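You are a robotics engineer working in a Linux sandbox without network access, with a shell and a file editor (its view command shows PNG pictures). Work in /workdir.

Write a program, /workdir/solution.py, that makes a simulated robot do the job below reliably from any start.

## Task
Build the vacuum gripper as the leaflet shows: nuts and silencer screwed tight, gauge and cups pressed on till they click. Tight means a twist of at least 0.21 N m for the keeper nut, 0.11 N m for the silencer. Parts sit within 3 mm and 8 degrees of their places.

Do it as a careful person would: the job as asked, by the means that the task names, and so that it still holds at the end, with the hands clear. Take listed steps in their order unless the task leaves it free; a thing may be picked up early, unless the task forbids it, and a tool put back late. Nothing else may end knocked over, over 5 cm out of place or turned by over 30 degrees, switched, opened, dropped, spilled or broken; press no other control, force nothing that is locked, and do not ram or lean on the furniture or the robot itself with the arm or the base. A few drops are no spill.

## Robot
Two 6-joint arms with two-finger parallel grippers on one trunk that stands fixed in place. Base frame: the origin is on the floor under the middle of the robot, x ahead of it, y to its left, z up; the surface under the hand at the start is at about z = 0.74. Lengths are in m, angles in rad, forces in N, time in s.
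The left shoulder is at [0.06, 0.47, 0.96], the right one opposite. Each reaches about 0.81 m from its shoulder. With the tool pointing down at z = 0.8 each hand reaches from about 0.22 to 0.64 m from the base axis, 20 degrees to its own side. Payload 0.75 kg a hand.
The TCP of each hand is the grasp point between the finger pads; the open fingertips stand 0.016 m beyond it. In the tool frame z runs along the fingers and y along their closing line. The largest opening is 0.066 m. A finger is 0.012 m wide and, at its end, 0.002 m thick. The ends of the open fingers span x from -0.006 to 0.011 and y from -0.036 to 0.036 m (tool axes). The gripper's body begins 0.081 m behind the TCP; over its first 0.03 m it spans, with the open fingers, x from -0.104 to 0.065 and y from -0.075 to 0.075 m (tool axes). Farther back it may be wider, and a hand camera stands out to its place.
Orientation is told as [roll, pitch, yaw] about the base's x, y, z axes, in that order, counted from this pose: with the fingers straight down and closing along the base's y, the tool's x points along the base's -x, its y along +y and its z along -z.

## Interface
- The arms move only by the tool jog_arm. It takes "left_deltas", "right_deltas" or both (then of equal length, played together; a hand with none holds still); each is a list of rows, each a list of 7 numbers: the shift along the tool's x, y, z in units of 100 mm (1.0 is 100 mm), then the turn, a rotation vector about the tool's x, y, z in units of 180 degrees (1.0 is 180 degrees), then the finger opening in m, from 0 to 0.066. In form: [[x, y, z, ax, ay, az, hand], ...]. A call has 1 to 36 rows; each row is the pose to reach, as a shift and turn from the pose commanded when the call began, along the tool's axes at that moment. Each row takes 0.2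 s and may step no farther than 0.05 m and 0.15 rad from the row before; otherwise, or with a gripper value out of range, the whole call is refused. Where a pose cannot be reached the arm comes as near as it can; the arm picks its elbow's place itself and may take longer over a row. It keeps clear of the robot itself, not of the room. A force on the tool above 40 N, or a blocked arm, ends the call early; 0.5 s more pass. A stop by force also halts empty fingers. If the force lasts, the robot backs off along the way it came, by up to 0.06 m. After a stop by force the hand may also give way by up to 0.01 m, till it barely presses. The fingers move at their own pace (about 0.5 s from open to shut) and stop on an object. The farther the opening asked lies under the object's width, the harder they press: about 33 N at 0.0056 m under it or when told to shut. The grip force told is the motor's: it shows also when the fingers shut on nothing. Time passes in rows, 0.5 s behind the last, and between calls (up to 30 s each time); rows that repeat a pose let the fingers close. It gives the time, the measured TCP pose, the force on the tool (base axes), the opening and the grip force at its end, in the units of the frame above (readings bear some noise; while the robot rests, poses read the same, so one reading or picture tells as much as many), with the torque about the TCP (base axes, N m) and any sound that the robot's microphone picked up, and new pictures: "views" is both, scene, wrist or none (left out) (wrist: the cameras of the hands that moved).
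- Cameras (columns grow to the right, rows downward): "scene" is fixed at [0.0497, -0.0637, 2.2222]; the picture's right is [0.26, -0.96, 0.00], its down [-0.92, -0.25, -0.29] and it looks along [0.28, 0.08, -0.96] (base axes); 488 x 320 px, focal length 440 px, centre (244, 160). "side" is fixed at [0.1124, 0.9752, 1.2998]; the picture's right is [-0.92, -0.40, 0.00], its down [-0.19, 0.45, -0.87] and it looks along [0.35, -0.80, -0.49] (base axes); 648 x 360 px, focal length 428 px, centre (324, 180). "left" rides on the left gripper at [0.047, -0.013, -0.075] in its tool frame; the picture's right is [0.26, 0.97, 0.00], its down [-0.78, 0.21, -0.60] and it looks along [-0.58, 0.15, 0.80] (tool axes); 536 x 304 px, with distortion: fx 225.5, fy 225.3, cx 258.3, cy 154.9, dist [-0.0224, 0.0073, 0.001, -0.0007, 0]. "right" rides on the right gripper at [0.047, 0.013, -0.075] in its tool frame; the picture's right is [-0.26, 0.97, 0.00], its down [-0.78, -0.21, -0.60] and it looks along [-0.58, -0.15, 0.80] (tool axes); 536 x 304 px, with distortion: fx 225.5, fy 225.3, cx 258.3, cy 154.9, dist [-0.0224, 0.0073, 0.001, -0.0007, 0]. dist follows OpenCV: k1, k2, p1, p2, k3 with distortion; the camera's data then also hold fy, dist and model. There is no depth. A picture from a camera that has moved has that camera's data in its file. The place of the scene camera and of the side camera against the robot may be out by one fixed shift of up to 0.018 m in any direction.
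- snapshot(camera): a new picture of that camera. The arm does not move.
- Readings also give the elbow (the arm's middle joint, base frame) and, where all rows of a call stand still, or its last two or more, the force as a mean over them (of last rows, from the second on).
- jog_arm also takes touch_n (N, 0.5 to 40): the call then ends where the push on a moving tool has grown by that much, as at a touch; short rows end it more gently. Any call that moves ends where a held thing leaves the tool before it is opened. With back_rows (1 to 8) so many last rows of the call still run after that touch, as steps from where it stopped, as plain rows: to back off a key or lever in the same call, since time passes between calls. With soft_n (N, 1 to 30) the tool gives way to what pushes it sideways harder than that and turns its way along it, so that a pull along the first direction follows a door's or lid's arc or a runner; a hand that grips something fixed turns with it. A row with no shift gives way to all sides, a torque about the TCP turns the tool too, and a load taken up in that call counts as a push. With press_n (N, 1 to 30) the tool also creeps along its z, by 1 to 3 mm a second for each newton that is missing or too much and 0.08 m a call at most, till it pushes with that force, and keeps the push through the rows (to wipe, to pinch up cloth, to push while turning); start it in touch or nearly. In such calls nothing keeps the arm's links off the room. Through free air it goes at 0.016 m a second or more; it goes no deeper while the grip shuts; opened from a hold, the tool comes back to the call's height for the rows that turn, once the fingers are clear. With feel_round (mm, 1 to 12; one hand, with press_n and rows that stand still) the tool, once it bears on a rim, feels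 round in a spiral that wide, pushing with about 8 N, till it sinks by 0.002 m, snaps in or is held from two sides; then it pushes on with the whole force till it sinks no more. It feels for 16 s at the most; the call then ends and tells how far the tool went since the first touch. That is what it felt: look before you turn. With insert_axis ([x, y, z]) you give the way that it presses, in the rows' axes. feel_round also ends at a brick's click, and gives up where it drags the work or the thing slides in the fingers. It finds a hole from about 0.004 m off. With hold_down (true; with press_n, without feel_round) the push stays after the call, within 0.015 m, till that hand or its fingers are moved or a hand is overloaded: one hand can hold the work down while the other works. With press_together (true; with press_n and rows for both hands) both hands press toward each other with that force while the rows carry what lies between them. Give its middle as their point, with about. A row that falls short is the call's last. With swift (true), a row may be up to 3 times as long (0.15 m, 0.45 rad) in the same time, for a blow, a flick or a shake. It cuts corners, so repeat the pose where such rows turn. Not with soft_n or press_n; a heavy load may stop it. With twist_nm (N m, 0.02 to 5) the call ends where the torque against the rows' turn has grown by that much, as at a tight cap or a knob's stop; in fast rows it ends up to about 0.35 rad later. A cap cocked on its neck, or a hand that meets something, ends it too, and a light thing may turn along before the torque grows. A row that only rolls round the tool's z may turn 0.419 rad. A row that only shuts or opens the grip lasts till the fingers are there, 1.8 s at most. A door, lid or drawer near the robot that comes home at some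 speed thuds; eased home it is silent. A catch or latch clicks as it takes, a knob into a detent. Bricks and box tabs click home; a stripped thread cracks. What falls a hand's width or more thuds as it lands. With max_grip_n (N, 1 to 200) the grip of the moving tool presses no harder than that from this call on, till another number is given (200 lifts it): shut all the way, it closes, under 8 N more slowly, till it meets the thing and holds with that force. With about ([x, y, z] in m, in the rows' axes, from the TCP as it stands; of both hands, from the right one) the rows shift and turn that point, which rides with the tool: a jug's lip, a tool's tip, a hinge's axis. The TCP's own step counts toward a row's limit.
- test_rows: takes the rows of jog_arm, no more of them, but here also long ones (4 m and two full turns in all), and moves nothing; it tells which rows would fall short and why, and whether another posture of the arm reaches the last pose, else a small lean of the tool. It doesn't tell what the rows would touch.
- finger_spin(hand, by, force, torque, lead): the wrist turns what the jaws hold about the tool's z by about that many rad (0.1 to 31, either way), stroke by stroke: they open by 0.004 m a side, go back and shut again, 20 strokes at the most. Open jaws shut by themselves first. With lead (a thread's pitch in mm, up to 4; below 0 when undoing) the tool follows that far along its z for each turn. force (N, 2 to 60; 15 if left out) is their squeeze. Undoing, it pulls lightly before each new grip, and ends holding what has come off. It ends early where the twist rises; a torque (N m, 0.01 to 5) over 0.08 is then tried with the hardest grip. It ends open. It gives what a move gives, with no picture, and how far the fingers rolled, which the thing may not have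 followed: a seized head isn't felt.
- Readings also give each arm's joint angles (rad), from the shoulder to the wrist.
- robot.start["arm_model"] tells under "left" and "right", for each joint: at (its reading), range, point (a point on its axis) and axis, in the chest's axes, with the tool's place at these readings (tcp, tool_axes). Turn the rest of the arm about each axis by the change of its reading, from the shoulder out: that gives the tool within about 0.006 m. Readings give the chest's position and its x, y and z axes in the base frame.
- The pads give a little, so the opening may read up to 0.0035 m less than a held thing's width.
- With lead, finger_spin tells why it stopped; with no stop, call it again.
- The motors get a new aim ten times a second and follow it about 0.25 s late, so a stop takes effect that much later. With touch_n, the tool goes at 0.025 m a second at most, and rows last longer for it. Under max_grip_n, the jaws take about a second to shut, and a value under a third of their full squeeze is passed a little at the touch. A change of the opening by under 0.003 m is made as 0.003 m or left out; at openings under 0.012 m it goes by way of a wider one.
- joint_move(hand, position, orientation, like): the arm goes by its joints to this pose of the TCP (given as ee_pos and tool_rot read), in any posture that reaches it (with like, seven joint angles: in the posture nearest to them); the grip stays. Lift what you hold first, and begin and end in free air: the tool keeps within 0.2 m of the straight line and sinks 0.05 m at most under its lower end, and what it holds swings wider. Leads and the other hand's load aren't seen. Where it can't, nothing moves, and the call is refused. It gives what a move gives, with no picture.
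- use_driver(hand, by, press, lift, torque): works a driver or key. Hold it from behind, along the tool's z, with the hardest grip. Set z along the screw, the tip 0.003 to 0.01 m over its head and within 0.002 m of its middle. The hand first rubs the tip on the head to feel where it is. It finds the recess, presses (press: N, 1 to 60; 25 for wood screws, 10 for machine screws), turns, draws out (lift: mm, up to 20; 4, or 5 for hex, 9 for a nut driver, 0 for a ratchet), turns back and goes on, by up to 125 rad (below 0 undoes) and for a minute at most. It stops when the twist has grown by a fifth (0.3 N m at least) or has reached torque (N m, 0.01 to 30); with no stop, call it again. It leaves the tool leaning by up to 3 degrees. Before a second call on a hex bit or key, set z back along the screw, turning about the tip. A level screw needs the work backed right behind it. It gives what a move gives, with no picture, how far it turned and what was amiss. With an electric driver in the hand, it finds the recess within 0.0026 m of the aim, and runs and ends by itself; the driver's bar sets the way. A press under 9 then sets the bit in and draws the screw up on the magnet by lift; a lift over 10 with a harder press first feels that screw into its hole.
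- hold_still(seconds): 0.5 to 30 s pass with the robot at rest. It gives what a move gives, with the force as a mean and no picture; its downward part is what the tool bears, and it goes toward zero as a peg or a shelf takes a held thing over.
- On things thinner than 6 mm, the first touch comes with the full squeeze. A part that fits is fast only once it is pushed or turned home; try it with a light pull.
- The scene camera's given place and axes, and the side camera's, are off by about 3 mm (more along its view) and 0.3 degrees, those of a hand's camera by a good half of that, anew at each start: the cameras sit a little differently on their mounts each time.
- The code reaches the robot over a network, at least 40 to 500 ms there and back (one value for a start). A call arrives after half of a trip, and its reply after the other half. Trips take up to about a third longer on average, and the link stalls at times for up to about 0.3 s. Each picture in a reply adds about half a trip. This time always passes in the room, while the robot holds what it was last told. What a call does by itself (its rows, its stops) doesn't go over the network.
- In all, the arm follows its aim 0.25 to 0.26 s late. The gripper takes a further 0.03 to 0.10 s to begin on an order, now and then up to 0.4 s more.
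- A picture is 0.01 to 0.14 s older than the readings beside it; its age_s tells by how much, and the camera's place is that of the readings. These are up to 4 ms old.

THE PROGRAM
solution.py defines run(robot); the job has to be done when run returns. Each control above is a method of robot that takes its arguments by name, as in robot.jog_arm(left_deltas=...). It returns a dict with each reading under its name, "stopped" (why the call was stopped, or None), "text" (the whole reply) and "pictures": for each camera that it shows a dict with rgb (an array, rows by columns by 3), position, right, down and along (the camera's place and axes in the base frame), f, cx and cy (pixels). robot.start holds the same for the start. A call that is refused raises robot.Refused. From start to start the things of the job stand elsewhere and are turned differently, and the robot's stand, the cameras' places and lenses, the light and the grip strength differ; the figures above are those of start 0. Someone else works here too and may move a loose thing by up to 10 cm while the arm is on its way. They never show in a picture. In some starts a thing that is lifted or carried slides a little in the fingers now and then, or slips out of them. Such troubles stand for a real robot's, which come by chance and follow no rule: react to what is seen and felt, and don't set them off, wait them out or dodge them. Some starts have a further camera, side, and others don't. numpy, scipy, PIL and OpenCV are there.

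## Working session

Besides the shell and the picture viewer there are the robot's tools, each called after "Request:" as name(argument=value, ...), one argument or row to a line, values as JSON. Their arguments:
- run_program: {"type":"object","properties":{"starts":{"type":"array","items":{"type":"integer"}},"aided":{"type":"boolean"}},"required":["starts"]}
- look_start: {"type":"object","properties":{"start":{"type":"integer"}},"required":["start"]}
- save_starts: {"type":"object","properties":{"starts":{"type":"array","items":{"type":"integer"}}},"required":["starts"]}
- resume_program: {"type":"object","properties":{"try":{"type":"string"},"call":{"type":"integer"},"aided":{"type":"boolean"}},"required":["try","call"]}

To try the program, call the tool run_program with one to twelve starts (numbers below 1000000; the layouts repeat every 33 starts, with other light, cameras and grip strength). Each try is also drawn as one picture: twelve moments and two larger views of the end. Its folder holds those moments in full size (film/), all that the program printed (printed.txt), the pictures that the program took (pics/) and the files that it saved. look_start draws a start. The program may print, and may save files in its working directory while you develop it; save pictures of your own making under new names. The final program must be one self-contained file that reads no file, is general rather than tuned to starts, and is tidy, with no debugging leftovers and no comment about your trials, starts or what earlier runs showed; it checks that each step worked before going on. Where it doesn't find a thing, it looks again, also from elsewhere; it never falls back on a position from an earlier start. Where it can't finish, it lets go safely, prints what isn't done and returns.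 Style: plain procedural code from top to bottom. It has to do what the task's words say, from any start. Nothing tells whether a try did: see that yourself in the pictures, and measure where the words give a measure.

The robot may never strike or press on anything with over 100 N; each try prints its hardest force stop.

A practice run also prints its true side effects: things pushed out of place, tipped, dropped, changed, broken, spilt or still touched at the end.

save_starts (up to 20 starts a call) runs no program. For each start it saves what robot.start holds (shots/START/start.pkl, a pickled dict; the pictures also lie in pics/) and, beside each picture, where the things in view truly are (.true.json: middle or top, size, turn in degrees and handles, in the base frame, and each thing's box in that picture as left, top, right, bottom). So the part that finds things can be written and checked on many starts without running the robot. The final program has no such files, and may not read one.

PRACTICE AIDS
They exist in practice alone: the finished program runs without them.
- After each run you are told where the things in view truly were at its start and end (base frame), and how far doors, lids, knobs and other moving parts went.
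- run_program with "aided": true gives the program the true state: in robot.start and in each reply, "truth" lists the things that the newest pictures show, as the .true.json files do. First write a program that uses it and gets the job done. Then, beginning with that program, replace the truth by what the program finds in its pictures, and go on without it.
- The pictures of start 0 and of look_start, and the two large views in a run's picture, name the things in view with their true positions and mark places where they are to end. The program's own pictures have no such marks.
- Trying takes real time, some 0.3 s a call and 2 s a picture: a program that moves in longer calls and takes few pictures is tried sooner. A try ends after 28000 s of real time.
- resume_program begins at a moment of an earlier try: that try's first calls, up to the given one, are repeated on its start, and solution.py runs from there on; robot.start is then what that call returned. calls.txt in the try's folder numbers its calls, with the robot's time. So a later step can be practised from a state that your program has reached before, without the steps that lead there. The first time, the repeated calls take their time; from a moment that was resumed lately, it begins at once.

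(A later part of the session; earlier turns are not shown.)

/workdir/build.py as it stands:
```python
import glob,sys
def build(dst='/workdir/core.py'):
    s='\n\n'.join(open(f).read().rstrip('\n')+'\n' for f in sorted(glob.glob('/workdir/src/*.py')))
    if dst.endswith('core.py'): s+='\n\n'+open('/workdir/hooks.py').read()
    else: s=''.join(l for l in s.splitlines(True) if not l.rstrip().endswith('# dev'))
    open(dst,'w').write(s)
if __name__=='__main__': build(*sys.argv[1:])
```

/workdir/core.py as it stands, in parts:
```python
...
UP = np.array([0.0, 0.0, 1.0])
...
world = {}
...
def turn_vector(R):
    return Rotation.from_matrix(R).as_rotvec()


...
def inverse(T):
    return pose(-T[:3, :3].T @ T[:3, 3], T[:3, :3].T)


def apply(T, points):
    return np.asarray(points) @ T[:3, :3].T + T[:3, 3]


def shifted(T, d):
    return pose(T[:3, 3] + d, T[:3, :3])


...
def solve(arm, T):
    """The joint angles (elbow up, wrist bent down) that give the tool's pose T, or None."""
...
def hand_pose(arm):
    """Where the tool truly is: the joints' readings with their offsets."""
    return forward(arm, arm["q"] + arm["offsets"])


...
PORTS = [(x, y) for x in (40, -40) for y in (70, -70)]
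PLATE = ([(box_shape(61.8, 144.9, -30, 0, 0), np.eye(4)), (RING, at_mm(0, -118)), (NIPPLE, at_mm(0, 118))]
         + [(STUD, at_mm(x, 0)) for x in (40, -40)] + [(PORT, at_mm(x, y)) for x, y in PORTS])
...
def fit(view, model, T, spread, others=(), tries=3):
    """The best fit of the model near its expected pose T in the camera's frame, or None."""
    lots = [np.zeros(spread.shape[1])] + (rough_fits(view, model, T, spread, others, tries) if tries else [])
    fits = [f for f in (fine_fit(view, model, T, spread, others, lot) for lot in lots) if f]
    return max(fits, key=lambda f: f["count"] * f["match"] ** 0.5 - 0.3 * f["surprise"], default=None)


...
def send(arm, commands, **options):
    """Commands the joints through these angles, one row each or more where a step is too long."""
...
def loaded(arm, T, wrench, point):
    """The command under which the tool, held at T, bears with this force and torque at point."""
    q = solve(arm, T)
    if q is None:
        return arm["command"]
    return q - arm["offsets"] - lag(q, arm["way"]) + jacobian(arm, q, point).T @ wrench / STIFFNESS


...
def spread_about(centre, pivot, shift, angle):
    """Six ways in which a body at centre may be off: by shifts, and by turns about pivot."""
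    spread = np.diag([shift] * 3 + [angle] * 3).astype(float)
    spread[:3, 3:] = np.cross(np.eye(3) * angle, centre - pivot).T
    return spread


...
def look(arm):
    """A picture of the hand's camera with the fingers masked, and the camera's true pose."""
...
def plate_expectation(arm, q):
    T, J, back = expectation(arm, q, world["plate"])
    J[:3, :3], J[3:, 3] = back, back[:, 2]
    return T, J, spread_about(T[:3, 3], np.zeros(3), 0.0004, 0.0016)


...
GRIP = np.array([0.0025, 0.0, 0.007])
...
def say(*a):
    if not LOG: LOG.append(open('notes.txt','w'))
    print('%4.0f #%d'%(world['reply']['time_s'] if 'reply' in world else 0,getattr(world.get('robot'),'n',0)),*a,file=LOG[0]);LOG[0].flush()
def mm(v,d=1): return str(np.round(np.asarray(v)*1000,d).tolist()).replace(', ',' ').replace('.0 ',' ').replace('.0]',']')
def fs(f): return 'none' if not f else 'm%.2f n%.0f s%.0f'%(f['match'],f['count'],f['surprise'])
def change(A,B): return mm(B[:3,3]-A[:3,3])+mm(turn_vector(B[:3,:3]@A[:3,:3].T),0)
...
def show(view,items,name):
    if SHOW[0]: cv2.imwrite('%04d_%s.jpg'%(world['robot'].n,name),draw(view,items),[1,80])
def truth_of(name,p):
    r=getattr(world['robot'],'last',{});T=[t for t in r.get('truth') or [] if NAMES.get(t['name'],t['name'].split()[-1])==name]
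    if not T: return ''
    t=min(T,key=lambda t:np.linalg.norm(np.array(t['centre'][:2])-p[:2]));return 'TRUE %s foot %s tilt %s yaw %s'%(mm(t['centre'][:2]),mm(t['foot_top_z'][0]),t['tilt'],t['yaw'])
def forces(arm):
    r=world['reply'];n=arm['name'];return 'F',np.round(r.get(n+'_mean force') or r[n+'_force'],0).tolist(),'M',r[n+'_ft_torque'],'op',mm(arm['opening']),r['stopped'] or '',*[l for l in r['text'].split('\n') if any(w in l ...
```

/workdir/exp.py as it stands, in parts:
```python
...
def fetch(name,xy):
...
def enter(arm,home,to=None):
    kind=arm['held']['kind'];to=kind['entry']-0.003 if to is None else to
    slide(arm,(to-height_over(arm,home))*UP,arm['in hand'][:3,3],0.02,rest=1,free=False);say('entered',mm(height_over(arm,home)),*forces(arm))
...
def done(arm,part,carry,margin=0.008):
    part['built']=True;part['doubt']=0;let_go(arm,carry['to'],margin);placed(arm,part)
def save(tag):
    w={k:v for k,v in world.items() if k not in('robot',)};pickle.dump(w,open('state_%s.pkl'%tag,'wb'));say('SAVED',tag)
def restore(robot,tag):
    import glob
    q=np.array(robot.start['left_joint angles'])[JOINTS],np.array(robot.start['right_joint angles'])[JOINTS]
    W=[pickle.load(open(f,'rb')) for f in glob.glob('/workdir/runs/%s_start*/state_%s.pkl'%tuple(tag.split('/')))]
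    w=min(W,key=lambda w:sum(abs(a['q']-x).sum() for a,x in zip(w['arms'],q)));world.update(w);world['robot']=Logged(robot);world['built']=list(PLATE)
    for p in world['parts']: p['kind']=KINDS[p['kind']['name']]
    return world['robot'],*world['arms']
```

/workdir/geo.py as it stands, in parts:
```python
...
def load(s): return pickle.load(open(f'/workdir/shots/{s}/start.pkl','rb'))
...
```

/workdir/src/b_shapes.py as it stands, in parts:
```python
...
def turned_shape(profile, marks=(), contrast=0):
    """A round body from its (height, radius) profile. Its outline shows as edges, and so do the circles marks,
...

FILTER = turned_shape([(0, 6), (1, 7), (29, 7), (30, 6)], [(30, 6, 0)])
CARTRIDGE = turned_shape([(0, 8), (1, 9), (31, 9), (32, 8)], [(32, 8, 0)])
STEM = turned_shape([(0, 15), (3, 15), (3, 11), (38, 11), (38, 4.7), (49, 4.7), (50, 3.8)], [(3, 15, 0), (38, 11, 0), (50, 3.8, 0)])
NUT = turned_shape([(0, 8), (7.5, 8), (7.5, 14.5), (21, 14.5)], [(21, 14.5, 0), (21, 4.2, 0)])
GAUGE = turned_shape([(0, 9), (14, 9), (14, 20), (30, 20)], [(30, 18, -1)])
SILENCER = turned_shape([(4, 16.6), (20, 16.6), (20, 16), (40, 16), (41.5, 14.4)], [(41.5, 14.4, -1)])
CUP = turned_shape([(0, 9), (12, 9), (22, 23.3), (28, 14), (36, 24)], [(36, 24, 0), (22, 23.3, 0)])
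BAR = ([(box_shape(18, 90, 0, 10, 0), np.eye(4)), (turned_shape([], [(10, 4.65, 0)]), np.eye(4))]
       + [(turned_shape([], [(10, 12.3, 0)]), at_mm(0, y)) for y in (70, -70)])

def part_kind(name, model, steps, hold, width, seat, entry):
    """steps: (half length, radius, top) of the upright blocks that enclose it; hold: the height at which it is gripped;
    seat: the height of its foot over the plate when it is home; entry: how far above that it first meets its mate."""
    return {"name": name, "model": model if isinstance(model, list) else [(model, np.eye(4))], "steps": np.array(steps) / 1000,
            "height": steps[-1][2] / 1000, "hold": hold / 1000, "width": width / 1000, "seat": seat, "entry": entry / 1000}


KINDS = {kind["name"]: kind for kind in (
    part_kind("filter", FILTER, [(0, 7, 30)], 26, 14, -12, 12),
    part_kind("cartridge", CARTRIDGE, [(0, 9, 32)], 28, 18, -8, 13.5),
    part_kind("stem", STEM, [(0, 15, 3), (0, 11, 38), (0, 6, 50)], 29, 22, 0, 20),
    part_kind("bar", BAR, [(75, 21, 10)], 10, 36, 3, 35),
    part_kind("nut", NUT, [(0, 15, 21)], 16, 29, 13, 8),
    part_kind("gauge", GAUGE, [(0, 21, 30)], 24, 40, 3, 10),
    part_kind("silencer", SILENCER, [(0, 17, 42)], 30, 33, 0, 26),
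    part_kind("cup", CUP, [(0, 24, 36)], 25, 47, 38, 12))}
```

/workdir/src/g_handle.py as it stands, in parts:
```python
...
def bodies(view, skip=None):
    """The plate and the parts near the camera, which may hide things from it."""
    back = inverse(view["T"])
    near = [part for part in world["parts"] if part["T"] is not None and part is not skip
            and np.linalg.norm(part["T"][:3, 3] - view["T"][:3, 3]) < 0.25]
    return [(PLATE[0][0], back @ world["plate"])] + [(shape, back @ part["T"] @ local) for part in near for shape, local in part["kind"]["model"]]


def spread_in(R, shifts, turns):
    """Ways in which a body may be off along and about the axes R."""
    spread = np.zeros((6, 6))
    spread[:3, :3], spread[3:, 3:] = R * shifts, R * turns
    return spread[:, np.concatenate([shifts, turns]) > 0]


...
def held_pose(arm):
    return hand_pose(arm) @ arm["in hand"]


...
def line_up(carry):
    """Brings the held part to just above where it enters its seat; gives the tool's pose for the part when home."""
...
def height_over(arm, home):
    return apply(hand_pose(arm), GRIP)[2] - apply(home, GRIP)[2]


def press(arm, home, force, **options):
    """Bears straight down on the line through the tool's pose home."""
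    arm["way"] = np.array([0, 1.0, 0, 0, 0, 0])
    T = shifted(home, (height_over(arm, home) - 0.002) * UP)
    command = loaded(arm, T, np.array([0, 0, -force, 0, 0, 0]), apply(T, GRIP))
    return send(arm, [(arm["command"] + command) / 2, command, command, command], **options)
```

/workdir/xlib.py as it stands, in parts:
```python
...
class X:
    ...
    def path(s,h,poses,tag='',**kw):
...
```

```bash
cd /workdir; cat cal7.py bundle.py geo.py obs.py peek.py; ls runs | tail -30; ls shots/0 shots/0/pics; python - <<'E'
import json
j=json.load(open('/workdir/shots/0/pics/000_scene.true.json')) if __import__('os').path.exists('/workdir/shots/0/pics/000_scene.true.json') else None
print(str(j)[:2500])
E
```

```text
from obs import *
from bundle import adjust
def shape(k,d):
    globals().update(d)
    if k in('filter','cartridge'): return turned_shape([(0,d['r0']),(d['c0'],d['r']),(d['h']-d['c1'],d['r']),(d['h'],d['r1'])],[(d['h'],d['r1'],0)])
    if k=='stem': return turned_shape([(0,d['fr']),(d['fh'],d['fr']),(d['fh'],d['r']),(d['sh'],d['r']),(d['h'],d['r1']),(d['h'],d['pr']),(49,d['pr']),(d['ph'],d['pr1'])],[(d['fh'],d['fr'],0),(d['sh'],d['r'],0),(d['ph'],d['pr1'],0)])
    if k=='nut': return turned_shape([(0,d['sr']),(d['bh'],d['sr']),(d['bh'],d['r']),(d['h'],d['r'])],[(d['h'],d['r'],0),(d['h'],d['hr'],1)])
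    if k=='gauge': return turned_shape([(0,d['sr']),(d['bh'],d['sr']),(d['bh'],d['r']),(d['h']-d['c'],d['r']),(d['h'],d['r']-d['c'])],[(d['h'],d['dr'],-1)])
    if k=='silencer': return turned_shape([(0,d['r']),(d['rh'],d['r']),(d['rh'],d['r2']),(d['h']-d['c'],d['r2']),(d['h'],d['r1'])])
    if k=='cup': return turned_shape([(0,d['sr']),(10,d['sr']),(d['b0'],d['br']),(d['b1'],d['br']),(26,17),(d['h']-1,d['r']),(d['h'],d['r'])],[(d['h'],d['r'],0)])
D=dict(filter=dict(r0=6,c0=1,r=7,c1=1,h=30,r1=6),cartridge=dict(r0=8,c0=1,r=9,c1=1,h=32,r1=8),stem=dict(fr=15,fh=3,r=11,sh=38,h=40,r1=9,pr=4.7,ph=50,pr1=3.8),
 nut=dict(sr=9,bh=7,r=14.5,h=21,hr=4.2),gauge=dict(sr=11,bh=12.7,r=19,h=27.5,c=1.8,dr=17.2),silencer=dict(r=16.6,rh=20,r2=16.2,h=38,c=2,r1=14.3),cup=dict(sr=10.3,b0=18.5,b1=21.5,br=23,r=24,h=36))
O=get();ims=[];labs=[]
import sys
for k in sys.argv[1:] or D:
    C=[]
    mk=lambda d:[(shape(k,d),np.eye(4))]
    for o in O:
        if o['name']!=k: continue
        v=o['view'];W=v['T']@o['T'];eye=v['T'][:3,3];top=W[:3,3]+UP*0.025;W[:3,3]=eye+(top-eye)*(eye[2]-TABLE-0.025)/(eye[2]-top[2])-UP*0.025;o['T']=inverse(v['T'])@W;S=spread_in(v['T'][:3,:3].T,[0.003,0.003,0.0008],[0.004,0.004,0]);f=fit(v,mk(D[k]),o['T'],S,(),4);v.pop('maps',None)
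        if f and f['match']>0.3: W2=v['T']@f['T'];W2[2,3]=TABLE;C.append(dict(o,T=inverse(v['T'])@W2,S=S,lot=np.zeros(5)))
    print(k,len(C));d=adjust(C,mk,D[k],list(D[k]),7,1.5);print('  match',np.round(np.percentile([o['f']['match'] for o in C],[10,50,90]),2),'z',np.round(1000*np.median([(o['view']['T']@o['f']['T'])[2,3] for o in C]),1))
    C.sort(key=lambda o:unit(inverse(o['T'])[:3,3])[2])
    for o in(C[0],C[len(C)//2],C[-1]): ims.append(crop(o,mk(d),o['f']['T'],size=280));labs.append('%s %.2f'%(k,o['f']['match']))
mont.mont(ims,'v/a.png',6,1,labs)
from core import *
def all_edges(view,model,T,steps=None):
    rows=[];out=[]
    for j,(shape,local) in enumerate(model):
        B=T@local;eye=inverse(B)[:3,3]
        prims=[('rings',r) for r in shape['rings']]+[('walls',w) for w in shape['walls']]+[('lines',l) for l in shape['lines']]
        for m,(kind,pr) in enumerate(prims):
            sh=dict(rings=[],walls=[],lines=[]);sh[kind]=[pr]
            size=2*math.pi*pr[1] if kind=='rings' else math.hypot(pr[2]-pr[0],pr[3]-pr[1]) if kind=='walls' else np.linalg.norm(np.subtract(pr[1],pr[0]))
            n=steps[len(out)] if steps else max(1,int(size/(2.5*max(B[2,3],0.07)/view['K'][0,0])))
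            out.append(n);R=B[:3,:3];keep=None
            if kind=='rings':
                n=max(n,12);aa=np.linspace(0,2*math.pi,n,endpoint=False);c,s_,o=np.cos(aa),np.sin(aa),np.zeros(n);z,r=pr[:2]
                seen=[k[0]*(eye[0]*c+eye[1]*s_-r)+k[1]*(eye[2]-z)>0 for k in pr[3:5]];keep=seen[0]|seen[1] if pr[5] else seen[0]!=seen[1]
                e=np.column_stack([r*c,r*s_,z+o,-s_,c,o,c,s_,o,pr[2]+o])
            else: e=shape_edges(sh,eye,size/(n+0.5));keep=np.ones(len(e))
            rows.append(np.column_stack([apply(B,e[:,:3]),e[:,3:6]@R.T,e[:,6:9]@R.T,e[:,9],np.full(len(e),j*100+m),keep]))
    return np.vstack(rows),out
def adjust(views,maker,d,free,iters=4,sd=1.0,report=True):
    """views: dicts with view,T(prior),S,lot,others"""
    d=dict(d);d0=dict(d)
    for it in range(iters):
        reach,slack=[(3,1.2),(2,0.8),(2,0.5)][min(it,2)]
        H=np.eye(len(free))/sd**2;g=-np.array([d[k]-d0[k] for k in free])/sd**2;stats={}
        M=maker(d);Md=[maker({**d,k:d[k]+0.02}) for k in free]
        for o in views:
            v=o['view'];f=fine_fit(v,M,o['T'],o['S'],o.get('others',()),o['lot'])
            if f is None: continue
            o['f']=f;B=f['T'];tw=np.r_[B[:3,3]-o['T'][:3,3],turn_vector(B[:3,:3]@o['T'][:3,:3].T)];o['lot']=np.linalg.lstsq(o['S'],tw,rcond=None)[0]
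            rows,steps=all_edges(v,M,B);ok=(rows[:,11]>0)&in_sight(v,rows[:,:3])&~behind(rows[:,:3],[(s,B@l) for s,l in M]+list(o.get('others',())))
            r=rows[ok];P=r[:,:3];uv=pixels(v,P)
            n=unit((pixels(v,P+1e-4*r[:,3:6])-uv)[:,::-1]*[1,-1]);n*=np.where(((pixels(v,P+1e-4*r[:,6:9])-uv)*n).sum(1)<0,-1,1)[:,None]
            off,st=nearest_edges(v,uv,n,r[:,9],reach)
            Jp=np.einsum('ni,nik->nk',n,pixel_jacobian(v,P,B[:3,3],o['S']))
            cols=[]
            for m in Md:
                r2=all_edges(v,m,B,steps)[0]
                cols.append(((pixels(v,r2[ok,:3])-uv)*n).sum(1)/0.02 if len(r2)==len(rows) else np.zeros(len(uv)))
            Jd=np.array(cols).T
            w=st**2/(1+(off/(1.5*slack))**2)**2/(2*slack)**2
            A=(Jp.T*w)@Jp+np.eye(Jp.shape[1]);C=(Jd.T*w)@Jp;ga=Jp.T@(w*off)-o['lot']
            H+=(Jd.T*w)@Jd-C@np.linalg.solve(A,C.T);g+=Jd.T@(w*off)-C@np.linalg.solve(A,ga)
            for i,a,b in zip(r[:,10],off,st): stats.setdefault(int(i),[]).append((a,b))
        step=np.linalg.solve(H,g)
        for k,s in zip(free,step): d[k]+=s
    sg=np.sqrt(np.diag(np.linalg.inv(H)))
    if report:
        print(' '.join('%s=%.2f(%.2f)'%(k,d[k],s) for k,s in zip(free,sg)))
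        print(' | '.join('%d: n%d m%.2f o%.2f'%(i,len(x),np.mean([b*np.exp(-a*a) for a,b in x]),np.median([a for a,b in x if b>0.5] or [9])) for i,x in sorted(stats.items())))
    return d
import numpy as np,cv2,pickle,json
def load(s): return pickle.load(open(f'/workdir/shots/{s}/start.pkl','rb'))
def ray(p,u,v):
    x=np.array([[[u,v]]],float)
    K=np.array([[p['f'],0,p['cx']],[0,p.get('fy',p['f']),p['cy']],[0,0,1]])
    n=cv2.undistortPoints(x,K,np.array(p.get('dist',np.zeros(5)),float))[0,0]
    d=n[0]*np.array(p['right'])+n[1]*np.array(p['down'])+np.array(p['along'])
    return np.array(p['position']),d/np.linalg.norm(d)
def onz(p,u,v,z):
    o,d=ray(p,u,v);return o+d*(z-o[2])/d[2]
def tri(rs):
    A=np.zeros((3,3));b=np.zeros(3)
    for o,d in rs:
        M=np.eye(3)-np.outer(d,d);A+=M;b+=M@o
    return np.linalg.solve(A,b)
def proj(p,X):
    X=np.atleast_2d(X)-np.array(p['position'])
    x=X@np.array(p['right']);y=X@np.array(p['down']);z=X@np.array(p['along'])
    x=x/z;y=y/z
    if 'dist' in p:
        k1,k2,p1,p2,k3=p['dist'];r2=x*x+y*y;g=1+k1*r2+k2*r2*r2
        x,y=x*g+2*p1*x*y+p2*(r2+2*x*x),y*g+p1*(r2+2*y*y)+2*p2*x*y
    return np.stack([p['f']*x+p['cx'],p.get('fy',p['f'])*y+p['cy']],-1)
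def truth(s,c='scene'): return json.load(open(f'/workdir/shots/{s}/pics/000_{c}.true.json'))['things']
def ortho(p,z,x0=0.15,x1=0.9,y0=-0.6,y1=0.75,res=0.002):
    xs=np.arange(x1,x0,-res);ys=np.arange(y1,y0,-res)
    Xg,Yg=np.meshgrid(xs,ys,indexing='ij')
    uv=proj(p,np.stack([Xg.ravel(),Yg.ravel(),np.full(Xg.size,z)],1)).reshape(*Xg.shape,2).astype(np.float32)
    return cv2.remap(p['rgb'],uv[...,0],uv[...,1],cv2.INTER_CUBIC)
from dev import *
import mont
def get(run='014',starts=(0,4,12)):
    O=[]
    for s in starts:
        for o in pickle.load(open(f'/workdir/runs/{run}_start{s}/obs.pkl','rb')): o['s']=s;o['view']['rgb']=o['view']['rgb'].astype(np.float32);O.append(o)
    return O
def crop(o,model=None,T=None,size=330,half=0.036,h=0.018):
    T=o['T'] if T is None else T;v=o['view'];c=apply(T,[0,0,h]);u,w=pixels(v,c);r=int(half*225/c[2]);sc=4
    im=draw(v,[(model,T)] if model else [],sc);im=cv2.copyMakeBorder(im,800,800,800,800,0);u=int(u*sc)+800;w=int(w*sc)+800
    return cv2.resize(im[w-r*sc:w+r*sc,u-r*sc:u+r*sc],(size,size),interpolation=cv2.INTER_AREA)[::-1,::-1]
from dev import *
import mont
def entry_view(e,name=None):
    P=e['r']['pictures'];name=name or list(P)[0];return make_view(P[name])
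def crop(e,u=268,v=110,w=70,h=60,s=4,gamma=0.7):
    im=entry_view(e)['rgb'];im=(255*(im.clip(0,255)/255)**gamma).astype(np.uint8)[...,::-1]
    return cv2.resize(im[max(0,v-h):v+h,u-w:u+w],None,fx=s,fy=s,interpolation=cv2.INTER_CUBIC)
003_start0
004_start0
005_start0
005_start1
006_start0
007_start0
007_start12
007_start4
008_start0
008_start4
009_start4
010_start0
010_start12
010_start4
011_start0
011_start12
011_start4
012_start0
012_start12
012_start4
013_start0
013_start12
013_start4
014_start0
014_start12
014_start4
shots/0:
pics
start.pkl

shots/0/pics:
000_left.json
000_left.png
000_left.true.json
000_right.json
000_right.png
000_right.true.json
000_scene.json
000_scene.png
000_scene.true.json
000_side.json
000_side.png
000_side.true.json
{'time_s': 0.0, 'things': [{'name': 'bronze filter', 'centre': [0.628, 0.326, 0.755], 'size': [0.014, 0.014, 0.03], 'yaw': 137.0, 'tilt': 0, 'foot_top_z': [0.74, 0.77]}, {'name': 'cup stem', 'centre': [0.276, 0.515, 0.765], 'size': [0.03, 0.03, 0.05], 'yaw': -95.0, 'tilt': 0, 'foot_top_z': [0.74, 0.79]}, {'name': 'bronze filter', 'centre': [0.464, 0.302, 0.755], 'size': [0.014, 0.014, 0.03], 'yaw': -126.0, 'tilt': 0, 'foot_top_z': [0.74, 0.77]}, {'name': 'cup stem', 'centre': [0.57, 0.592, 0.765], 'size': [0.03, 0.03, 0.05], 'yaw': 141.0, 'tilt': 0, 'foot_top_z': [0.74, 0.79], 'box': [105, 90, 115, 101]}, {'name': 'bronze filter', 'centre': [0.332, 0.14, 0.755], 'size': [0.014, 0.014, 0.03], 'yaw': -10.0, 'tilt': 0, 'foot_top_z': [0.74, 0.77]}, {'name': 'cup stem', 'centre': [0.392, 0.415, 0.765], 'size': [0.03, 0.03, 0.05], 'yaw': -36.0, 'tilt': 0, 'foot_top_z': [0.74, 0.79], 'box': [135, 148, 145, 159]}, {'name': 'bronze filter', 'centre': [0.456, 0.509, 0.755], 'size': [0.014, 0.014, 0.03], 'yaw': -3.0, 'tilt': 0, 'foot_top_z':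 [0.74, 0.77]}, {'name': 'cup stem', 'centre': [0.319, 0.08, 0.765], 'size': [0.03, 0.03, 0.05], 'yaw': 104.0, 'tilt': 0, 'foot_top_z': [0.74, 0.79], 'box': [221, 193, 230, 203]}, {'name': 'keeper bar', 'centre': [0.418, -0.158, 0.745], 'size': [0.18, 0.036, 0.01], 'yaw': 83.0, 'tilt': 0, 'foot_top_z': [0.74, 0.75], 'box': [274, 175, 319, 203]}, {'name': 'keeper bar', 'centre': [0.315, -0.249, 0.745], 'size': [0.18, 0.036, 0.01], 'yaw': 85.0, 'tilt': 0, 'foot_top_z': [0.74, 0.75], 'box': [292, 211, 346, 240]}, {'name': 'ejector cartridge', 'centre': [0.497, 0.405, 0.756], 'size': [0.018, 0.018, 0.032], 'yaw': 8.0, 'tilt': 0, 'foot_top_z': [0.74, 0.772], 'box': [149, 123, 155, 130]}, {'name': 'bellows cup', 'centre': [0.6, 0.092, 0.758], 'size': [0.048, 0.048, 0.036], 'yaw': -62.0, 'tilt': 0, 'foot_top_z': [0.74, 0.776], 'box': [237, 114, 251, 129]}, {'name': 'bellows cup', 'centre': [0.667, -0.318, 0.758], 'size': [0.048, 0.048, 0.036], 'yaw': 82.0, 'tilt': 0, 'foot_top_z': [0.74, 0.776], 'box': [354, 126, 369, 141]}, {'name': 'bellows cup', 'centre': [0.38, -0.397, 0.758], 'size': [0.048, 0.048, 0.036], 'yaw': 1.0, 'tilt': 0, 'foot_top_z': [0.74, 0.776], 'box': [362, 210, 375, 225]}, {'name': 'bellows cup', 'centre': [0.527, -0.261, 0.758], 'size': [0.048, 0.048, 0.036], 'yaw': -42.0, 'tilt': 0, 'foot_top_z': [0.74, 0.776], 'box': [330, 159, 344, 172]}, {'name': 'keeper nut', 'centre': [0.508, -0.102, 0.75], 'size': [0.03, 0.03, 
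```

View /workdir/start0/pics/000_side.png

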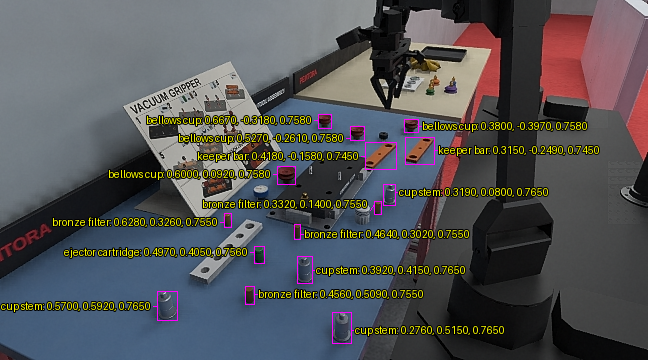

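```bash
cd /workdir; sed -i 's/c=1.8,dr=17.2/c=1.8,dr=17.1/' cal7.py; python build.py; time python cal7.py gauge nut silencer cup 2>&1 | tail -20
```

```text
gauge 36
sr=11.00(0.07) bh=12.75(0.08) r=19.00(0.03) h=27.44(0.07) c=1.87(0.04) dr=17.18(0.03)
0: n420 m0.65 o-0.01 | 1: n1223 m0.75 o-0.03 | 2: n1178 m0.64 o0.14 | 3: n849 m0.85 o0.01 | 4: n3230 m0.90 o-0.01 | 5: n40 m0.49 o-0.04 | 6: n714 m0.85 o-0.07
  match [0.76 0.88 0.91] z 740.7
nut 24
sr=8.48(0.13) bh=7.44(0.12) r=14.46(0.03) h=21.11(0.11) hr=4.22(0.03)
0: n184 m0.76 o-0.01 | 1: n703 m0.66 o-0.05 | 2: n1757 m0.71 o-0.05 | 3: n505 m0.84 o-0.04 | 4: n6 m0.66 o-0.24 | 5: n509 m0.67 o0.14
  match [0.64 0.71 0.79] z 740.2
silencer 36
r=16.87(0.03) rh=19.51(0.22) r2=16.54(0.03) h=37.50(0.11) c=2.19(0.12) r1=14.43(0.14)
0: n911 m0.56 o-0.29 | 1: n282 m0.60 o-0.11 | 2: n852 m0.86 o0.01 | 3: n711 m0.89 o-0.01 | 4: n984 m0.81 o0.07 | 5: n864 m0.65 o-0.05
  match [0.66 0.74 0.83] z 740.6
cup 36
sr=10.42(0.06) b0=18.42(0.07) b1=22.69(0.09) br=23.04(0.04) r=23.98(0.04) h=36.17(0.07)
0: n349 m0.80 o-0.01 | 1: n1337 m0.89 o-0.08 | 2: n426 m0.74 o0.38 | 3: n995 m0.51 o0.28 | 4: n4183 m0.87 o-0.02 | 5: n68 m0.60 o0.09 | 6: n78 m0.79 o0.07 | 7: n197 m0.66 o0.66 | 8: n326 m0.37 o0.90
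  match [0.73 0.76 0.84] z 739.7
real	1m5.403s
user	1m1.880s
sys	0m3.581s
```

View /workdir/v/a.png

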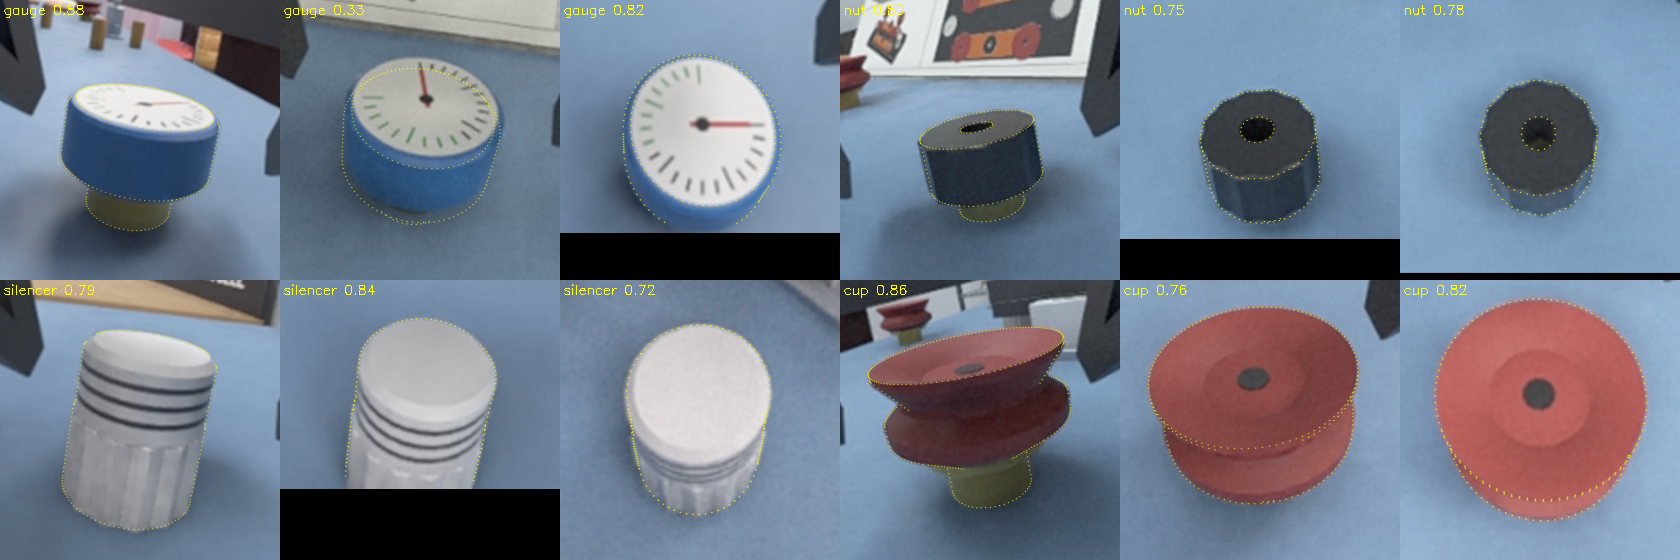

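```bash
cd /workdir; python - <<'E'
import re
s=open('src/b_shapes.py').read()
a=s.index('FILTER = ');b=s.index('BAR = (')
s=s[:a]+'''FILTER = turned_shape([(0, 6), (1, 7), (29, 7), (30, 6)], [(30, 6, 0)])
CARTRIDGE = turned_shape([(0, 7.9), (1.2, 9), (30.8, 9), (32, 7.9)], [(32, 7.9, 0)])
STEM = turned_shape([(0, 15), (3, 15), (3, 11), (38.5, 11), (40, 9.5), (40, 5), (49, 5), (50, 3.8)],
                    [(3, 15, 0), (38.5, 11, 0), (50, 3.8, 0)])
NUT = turned_shape([(0, 8.5), (7.4, 8.5), (7.4, 14.5), (21, 14.5)], [(21, 14.5, 0), (21, 4.2, 1)])
GAUGE = turned_shape([(0, 11), (12.7, 11), (12.7, 19), (25.6, 19), (27.5, 17.2)], [(27.5, 17.2, -1)])
SILENCER = turned_shape([(0, 16.8), (19.5, 16.8), (19.5, 16.5), (35.4, 16.5), (37.5, 14.4)])
CUP = turned_shape([(0, 10.4), (10, 10.4), (18.4, 23), (22.6, 23), (26, 17), (35, 24), (36, 24)], [(36, 24, 0)])
'''+s[b:]
a=s.index('KINDS = ')
s=s[:a]+'''KINDS = {kind["name"]: kind for kind in (
    part_kind("filter", FILTER, [(0, 7, 30)], 26, 14, -14, 14),
    part_kind("cartridge", CARTRIDGE, [(0, 9, 32)], 28, 18, -8, 13.5),
    part_kind("stem", STEM, [(0, 15, 3), (0, 11, 40), (0, 6, 50)], 30, 22, 0, 17),
    part_kind("bar", BAR, [(75, 21, 10)], 10, 36, 3, 37),
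    part_kind("nut", NUT, [(0, 15, 21)], 17, 29, 13, 8),
    part_kind("gauge", GAUGE, [(0, 19, 27.5)], 21, 38, 3, 10),
    part_kind("silencer", SILENCER, [(0, 17, 37.5)], 28, 33, 0, 26),
    part_kind("cup", CUP, [(0, 24, 36)], 21, 46, 40, 10))}
'''
open('src/b_shapes.py','w').write(s)
E
grep -n "SAVED\|PLAN" runs/013_start*/notes.txt | cut -c1-170; grep -n "press\|entered" runs/013_start0/notes.txt | head -24 | cut -c1-220; cat solution.py | head -40
```

```text
runs/013_start0/notes.txt:2:  43 #19 SAVED cal
runs/013_start0/notes.txt:3:  43 #19 PLAN cartridge (0, -118) left True 1.21 lean 30 from [497 405] to [487 -25]
runs/013_start0/notes.txt:34: 108 #56 PLAN filter (40, 70) left True 0.5 lean 5 from [456 509] to [527 164]
runs/013_start0/notes.txt:59: 158 #86 PLAN filter (40, -70) left True 1.03 lean 25 from [628 326] to [527 23]
runs/013_start0/notes.txt:88: 209 #120 PLAN filter (-40, 70) left True 0.53 lean 0 from [464 302] to [449 163]
runs/013_start0/notes.txt:117: 261 #154 PLAN filter (-40, -70) left True 1.07 lean 15 from [332 140] to [447 24]
runs/013_start0/notes.txt:142: 311 #184 PLAN stem (40, 70) left True 0.32 lean 5 from [570 592] to [528 163]
runs/013_start0/notes.txt:167: 359 #214 PLAN stem (40, -70) left True 0.95 lean 30 from [319 80] to [528 23]
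runs/013_start0/notes.txt:188: 403 #240 PLAN stem (-40, 70) left True 0.31 lean 0 from [392 415] to [449 163]
runs/013_start0/notes.txt:211: 446 #268 PLAN stem (-40, -70) left True 0.76 lean 15 from [276 515] to [448 23]
runs/013_start0/notes.txt:232: 489 #294 PLAN bar (40, 0) right False 1.17 lean 0 from [315 -249] to [306 -100]
runs/013_start0/notes.txt:242: 530 #313 PLAN bar (40, 0) left True 1.64 lean 25 from [307 -97] to [528 93]
runs/013_start0/notes.txt:270: 596 #351 PLAN bar (-40, 0) right False 1.1 lean 0 from [418 -158] to [326 0]
runs/013_start0/notes.txt:279: 635 #368 PLAN bar (-40, 0) left True 1.02 lean 0 from [329 1] to [448 93]
runs/013_start0/notes.txt:306: 695 #401 SAVED bars
runs/013_start12/notes.txt:2:  43 #19 SAVED cal
runs/013_start12/notes.txt:3:  43 #19 PLAN cartridge (0, -118) left True 1.69 lean 35 from [194 185] to [388 -116]
runs/013_start12/notes.txt:31: 108 #55 PLAN filter (40, 70) left True 0.47 lean 0 from [546 498] to [424 72]
runs/013_start12/notes.txt:58: 158 #87 PLAN filter (40, -70) left True 1.07 lean 25 from [524 107] to [426 -69]
runs/013_start12/notes.txt:86: 208 #121 PLAN filter (-40, 70) left True 0.87 lean 5 from [505 286] to [346 69]
runs/013_start12/notes.txt:115: 261 #157 PLAN filter (-40, -70) left True 4.3 lean 15 from [461 391] to [347 -71]
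runs/013_start12/notes.txt:141: 312 #189 PLAN stem (40, 70) left True 0.34 lean 0 from [285 245] to [426 70]
runs/013_start12/notes.txt:164: 354 #217 PLAN stem (40, -70) left True 1.17 lean 30 from [196 121] to [427 -70]
runs/013_start12/notes.txt:185: 400 #243 PLAN stem (-40, 70) left True 2.36 lean 15 from [495 19] to [346 70]
runs/013_start12/notes.txt:212: 446 #275 NO PLAN stem (-40, -70)
runs/013_start12/notes.txt:213: 446 #275 PLAN bar (40, 0) right True 1.81 lean 15 from [368 -307] to [426 0]
runs/013_start12/notes.txt:245: 515 #317 NO PLAN bar (-40, 0)
runs/013_start12/notes.txt:246: 515 #317 SAVED bars
runs/013_start4/notes.txt:2:  41 #19 SAVED cal
runs/013_start4/notes.txt:3:  41 #19 PLAN cartridge (0, -118) left True 2.26 lean 45 from [413 233] to [481 -118]
runs/013_start4/notes.txt:32: 102 #55 PLAN filter (40, 70) left True 0.76 lean 15 from [486 223] to [521 71]
runs/013_start4/notes.txt:62: 148 #90 PLAN filter (40, -70) right True 1.12 lean 30 from [282 147] to [520 -69]
runs/013_start4/notes.txt:93: 209 #128 PLAN filter (-40, 70) left True 0.5 lean 5 from [331 186] to [441 71]
runs/013_start4/notes.txt:123: 263 #165 PLAN filter (-40, -70) left True 1.51 lean 30 from [374 70] to [439 -67]
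runs/013_start4/notes.txt:152: 309 #199 PLAN stem (40, 70) left True 0.61 lean 15 from [293 75] to [519 73]
runs/013_start4/notes.txt:183: 355 #235 PLAN stem (40, -70) left True 1.62 lean 40 from [510 449] to [519 -67]
runs/013_start4/notes.txt:215: 406 #273 PLAN stem (-40, 70) left True 0.33 lean 5 from [450 368] to [439 73]
runs/013_start4/notes.txt:239: 448 #303 NO PLAN stem (-40, -70)
runs/013_start4/notes.txt:240: 448 #303 PLAN bar (40, 0) right True 3.08 lean 35 from [435 -431] to [519 3]
runs/013_start4/notes.txt:268: 514 #342 PLAN bar (-40, 0) right True 1.89 lean 20 from [339 -349] to [439 3]
runs/013_start4/notes.txt:296: 566 #376 SAVED bars
21:  88 #42 entered 11.8 F [4.0, -4.0, 6.0] M [0.18, 0.12, 0.01] op 16.4 
22:  90 #43 press 0 h 12.0 d [0.5 -0.2 -0][-3 -5 2] F [-8.0, 9.0, 2.0] M [-0.19, -0.22, -0.08] op 16.4 
23:  91 #44 press 4 h 11.2 d [-0 -0.1 -0][-0 -3 -1] F [-4.0, 6.0, 6.0] M [-0.22, -0.26, -0.05] op 16.4 
24:  93 #45 press 8 h 11.1 d [0.5 0.4 -0][-2 -0 0] F [-0.0, 1.0, 10.0] M [-0.1, -0.11, 0.02] op 16.4 
25:  94 #46 press 12 h 11.8 d [0.3 0.3 0][0 -0 -5] F [1.0, -1.0, 12.0] M [-0.39, -0.35, -0.02] op 16.4 
26:  96 #47 press 16 h 11.6 d [0.3 0.7 0][3 0 -5] F [5.0, -5.0, 16.0] M [-0.46, -0.36, -0.02] op 16.4 
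27:  98 #48 press 20 h 10.1 d [-0.2 0.9 0][2 5 -1] F [7.0, -7.0, 17.0] M [-0.46, -0.4, 0.01] op 16.4 
28:  99 #49 press 24 h 4.2 d [-1.9 2.8 0][10 10 -3] F [12.0, -12.0, 24.0] M [-0.42, -0.25, -0.02] op 16.4 
29: 101 #50 press 28 h 4.2 d [-1.9 2.8 0][10 10 -3] F [7.0, -8.0, 28.0] M [-0.06, 0.08, 0.03] op 16.4 
30: 103 #51 press 28 h 4.2 d [-1.9 2.8 0][10 10 -3] F [6.0, -7.0, 28.0] M [-0.05, 0.1, 0.02] op 16.4 
46: 137 #72 entered 9.2 F [2.0, -1.0, 3.0] M [0.08, 0.21, 0.04] op 12.6 
47: 139 #73 press 0 h 9.2 d [0.2 -0.2 0][-0 0 -0] F [-4.0, 3.0, 4.0] M [-0.07, 0.08, 0.0] op 12.6 
48: 140 #74 press 4 h 8.7 d [0.4 -0.3 0][-1 -2 -0] F [-2.0, 1.0, 7.0] M [0.04, 0.06, 0.03] op 12.6 
49: 142 #75 press 8 h 6.4 d [0.3 -0.2 0][-2 -3 -0] F [2.0, -1.0, 8.0] M [0.04, 0.17, 0.06] op 12.6 
50: 144 #76 press 12 h 2.8 d [0.3 0.2 0][-0 -4 -1] F [3.0, -3.0, 11.0] M [-0.19, -0.03, 0.04] op 12.6 
51: 145 #77 press 16 h -2.2 d [0.1 0.8 -0][3 -2 1] F [4.0, -3.0, 15.0] M [-0.07, 0.12, 0.05] op 12.6 
52: 147 #78 press 20 h -1.9 d [0.5 0.5 0][1 -5 -1] F [3.0, -2.0, 27.0] M [-0.04, 0.18, 0.07] op 12.6 
53: 149 #79 press 24 h -1.9 d [0.5 0.5 0][1 -5 1] F [8.0, -5.0, 31.0] M [0.12, 0.46, 0.1] op 12.6 
54: 150 #80 press 28 h -2.4 d [0.3 0.6 0][1 -5 -1] F [9.0, -6.0, 34.0] M [0.25, 0.24, 0.09] op 12.6 
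55: 152 #81 press 28 h -2.4 d [0.7 1.3 0][-0 -4 1] F [4.0, -3.0, 32.0] M [0.23, 0.21, 0.11] op 12.6 
75: 189 #106 entered 9.7 F [4.0, -2.0, 2.0] M [0.14, 0.2, 0.02] op 12.6 
76: 191 #107 press 0 h 9.4 d [-0.8 -1.2 -0][-6 -5 1] F [-10.0, 10.0, 2.0] M [-0.11, -0.09, -0.03] op 12.6 
77: 192 #108 press 4 h 8.3 d [-0.3 -0.9 -0][-1 -4 0] F [-6.0, 6.0, 5.0] M [-0.29, -0.18, -0.01] op 12.6 
78: 194 #109 press 8 h 8.4 d [-0 -1.2 -0][1 -2 0] F [-4.0, 5.0, 9.0] M [-0.26, -0.25, 0.0] op 12.6 
import sys;sys.path.insert(0,'/workdir')
from exp import *
def run(robot):
    R,L,Rt=begin(robot)
    park(Rt);learn(L);park(L);learn(Rt);say('cal',mm(world['plate'][:3,3]),[mm(a['offsets'],0) for a in world['arms']]);save('cal')
    obs=[]
    for name in ('cup','nut','gauge','silencer','stem','filter','cartridge'):
        kind=KINDS[name];grips=grips_of(kind);best=None
        for part in world['parts']:
            if part['kind'] is kind:
                for arm in world['arms']:
                    o=stances(arm,kind,shifted(part['T'],UP*0.01),grips,0.066,blocks(part))
                    c=sum(min(o.get(n,(9,))[0],9) for n in(2,5,9))
                    if best is None or c<best[0]: best=c,part,arm,o
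        if not best or not best[3]: continue
        c,part,arm,o=best;make_way(arm);arm['grip']=OPEN;first=True
        for n in(2,5,7,9):
            if n not in o: continue
            part['T']=pose(part['T'][:3,3],o[n][1][:3,:3]);back=inverse(grips[n][1])
            travel(arm,solve(arm,shifted(part['T']@back,0.045*UP)))
            for rise in(0.02,0.004,None):
                v=look(arm);f=sight_part(v,part,0.012 if first else 0.002);first=False
                if f and f['match']>0.3: part['T']=f['place']
                say(name,n*5,fs(f),mm(part['T'][:3,3]));v.pop('maps',None);obs.append(dict(name=name,lean=n*5,view={k:v[k] for k in('rgb','K','free','T')},T=inverse(v['T'])@part['T'],rise=rise))
                obs[-1]['view']['rgb']=v['rgb'].astype(np.uint8)
                if rise is None or (rise<0.01 and (not f or f['match']<0.35)): break
                steer(arm,shifted(part['T']@back,rise*UP),GRIP,1)
            slide(arm,0.03*UP,GRIP,0.06)
    pickle.dump(obs,open('obs.pkl','wb'))
```

```bash
cd /workdir; python - <<'E'
s=open('src/g_handle.py').read()
a=s.index('def press(')
s=s[:a]+'''def bear(arm, T, force, rows=1, **options):
    """Commands the tool to the pose T with a downward push of force (N) on top."""
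    q = solve(arm, T)
    if q is None:
        return world["reply"]
    arm["way"] = np.clip((q - arm["offsets"] - arm["q"]) / 0.001, -1, 1)
    return send(arm, [loaded(arm, T, np.array([0, 0, -force, 0, 0, 0]), apply(T, GRIP))] * rows, **options)


def press(arm, home, limit, force=0.0, floor=-0.004, watch=None):
    """Sinks along the upright line through the tool's pose home, pushing ever harder up to limit (N) where it is held up."""
    trim, height = np.zeros(3), height_over(arm, home)
    while force <= limit and height > floor:
        off = (apply(hand_pose(arm), GRIP) - apply(home, GRIP)) * [1, 1, 0]
        trim = np.clip(trim - 0.5 * off, -0.003, 0.003)
        reply = bear(arm, shifted(home, (height - 0.0015) * UP + trim), force)
        sunk, height = height - height_over(arm, home), height_over(arm, home)
        say("press %.1f h" % force, mm(height), "trim", mm(trim[:2]), "d", change(shifted(home, height * UP), hand_pose(arm)), *forces(arm))  # dev
        watch and watch()  # dev
        if reply["stopped"]:
            break
        force += float(np.clip(1.5 - 1000 * sunk, -1, 1.5)) + (0.1 * force if sunk < 0.0002 else 0)
    return force
'''
open('src/g_handle.py','w').write(s)
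E
cat >> exp.py <<'E'
def watcher(arm,local,every=3):
    c=[0]
    def watch():
        c[0]+=1
        if c[0]%every: return
        v=look(arm);kind=arm['held']['kind'];T,J,noise=plate_expectation(arm,v['q']);H=inverse(arm['mount'])@arm['in hand']
        f=fit(v,world['built'],T,spread_about(T[:3,3],np.zeros(3),0.001,0.008),[(s,H@l) for s,l in kind['model']]+bodies(v)[1:],2)
        if not f: return
        back=inverse(arm['mount']);S=spread_in(back[:3,:3],[0.001,0.0005,0.001],[0.01,0.06,0.004]);S[:3]+=np.cross(S[3:].T,H[:3,3]-apply(back,GRIP)).T
        g=fit(v,kind['model'],H,S,[(PLATE[0][0],f['T'])],2)
        cam=inverse(f['T'])@inverse(arm['mount']);rd=inverse(world['plate'])@hand_pose(arm)
        say('   cam-read',fs(f),mm(apply(cam,GRIP)-apply(rd,GRIP)),mm(turn_vector(cam[:3,:3]@rd[:3,:3].T),0),'held',fs(g),g and change(arm['in hand'],arm['mount']@g['T']),g and mm((inverse(f['T'])@g['T'])[:3,3]-local),truth_of(kind['name'],held_pose(arm)[:3,3]))
        show(v,[(world['built'],f['T'])]+([(kind['model'],g['T'])] if g else []),'watch')
    return watch
def unload(arm,home): bear(arm,shifted(home,height_over(arm,home)*UP),-1,2)
E
cat > solution.py <<'E'
import sys;sys.path.insert(0,'/workdir')
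from exp import *
def run(robot):
    R,L,Rt=restore(robot,'013/cal')
    for name,xy in [('cartridge',(0,-118))]+[('filter',p) for p in PORTS[:2]]:
        part,carry=fetch(name,xy)
        if not part: continue
        arm=carry['arm'];home=line_up(carry);enter(arm,home)
        w=watcher(arm,np.array([*xy,0])/1000);press(arm,home,30,2,-0.012,w)
        unload(arm,home);w();w();w();done(arm,part,carry)
    save('three')
E
python build.py; python -c "import exp"; sed -n 17,21p runs/013_start0/calls.txt | cut -c1-150
```

```text
17 43.4 s jog_arm
18 43.7 s snapshot
19 52.0 s jog_arm
20 56.6 s jog_arm
21 57.0 s snapshot
```

Request:
resume_program(
  try="013_start0",
  call=18,
  aided=true,
)

```text
start 0: the program ran to its end; ended at 250 s after 156 calls; force stops 0; side effects: none; picture: runs/015_start0/film.png
truly, at the start (base frame, m): bronze filter middle [0.628, 0.326, 0.755], turned 137.0 degrees; cup stem middle [0.276, 0.515, 0.765], turned -95.0 degrees; bronze filter middle [0.464, 0.302, 0.755], turned -126.0 degrees; cup stem middle [0.57, 0.592, 0.765], turned 141.0 degrees; bronze filter middle [0.332, 0.14, 0.755], turned -10.0 degrees; cup stem middle [0.392, 0.415, 0.765], turned -36.0 degrees; bronze filter middle [0.456, 0.509, 0.755], turned -3.0 degrees; cup stem middle [0.319, 0.08, 0.765], turned 104.0 degrees; keeper bar middle [0.418, -0.158, 0.745], turned 83.0 degrees; keeper bar middle [0.315, -0.249, 0.745], turned 85.0 degrees; ejector cartridge middle [0.497, 0.405, 0.756], turned 8.0 degrees; bellows cup middle [0.6, 0.092, 0.758], turned -62.0 degrees; bellows cup middle [0.667, -0.318, 0.758], turned 82.0 degrees; bellows cup middle [0.38, -0.397, 0.758], turned 1.0 degrees; bellows cup middle [0.527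, -0.261, 0.758], turned -42.0 degrees; keeper nut middle [0.508, -0.102, 0.75], turned 4.0 degrees
truly, at the end (base frame, m): bronze filter middle [0.524, 0.031, 0.788], turned 85.0 degrees; cup stem middle [0.276, 0.515, 0.765], turned -95.0 degrees; bronze filter middle [0.464, 0.302, 0.755], turned -126.0 degrees; cup stem middle [0.57, 0.592, 0.765], turned 141.0 degrees; bronze filter middle [0.332, 0.14, 0.755], turned -10.0 degrees; cup stem middle [0.392, 0.415, 0.765], turned -36.0 degrees; bronze filter middle [0.525, 0.17, 0.787], turned -42.0 degrees; cup stem middle [0.319, 0.08, 0.765], turned 104.0 degrees; keeper bar middle [0.418, -0.158, 0.745], turned 83.0 degrees; keeper bar middle [0.315, -0.249, 0.745], turned 85.0 degrees; ejector cartridge middle [0.484, -0.017, 0.792], turned -123.0 degrees; bellows cup middle [0.6, 0.092, 0.758], turned -62.0 degrees; bellows cup middle [0.667, -0.318, 0.758], turned 82.0 degrees; bellows cup middle [0.38, -0.397, 0.758], turned 1.0 degrees; bellows cup middle [0.527, -0.261, 0.758], turned -42.0 degrees; keeper nut middle [0.508, -0.102, 0.75], turned 4.0 degrees
```

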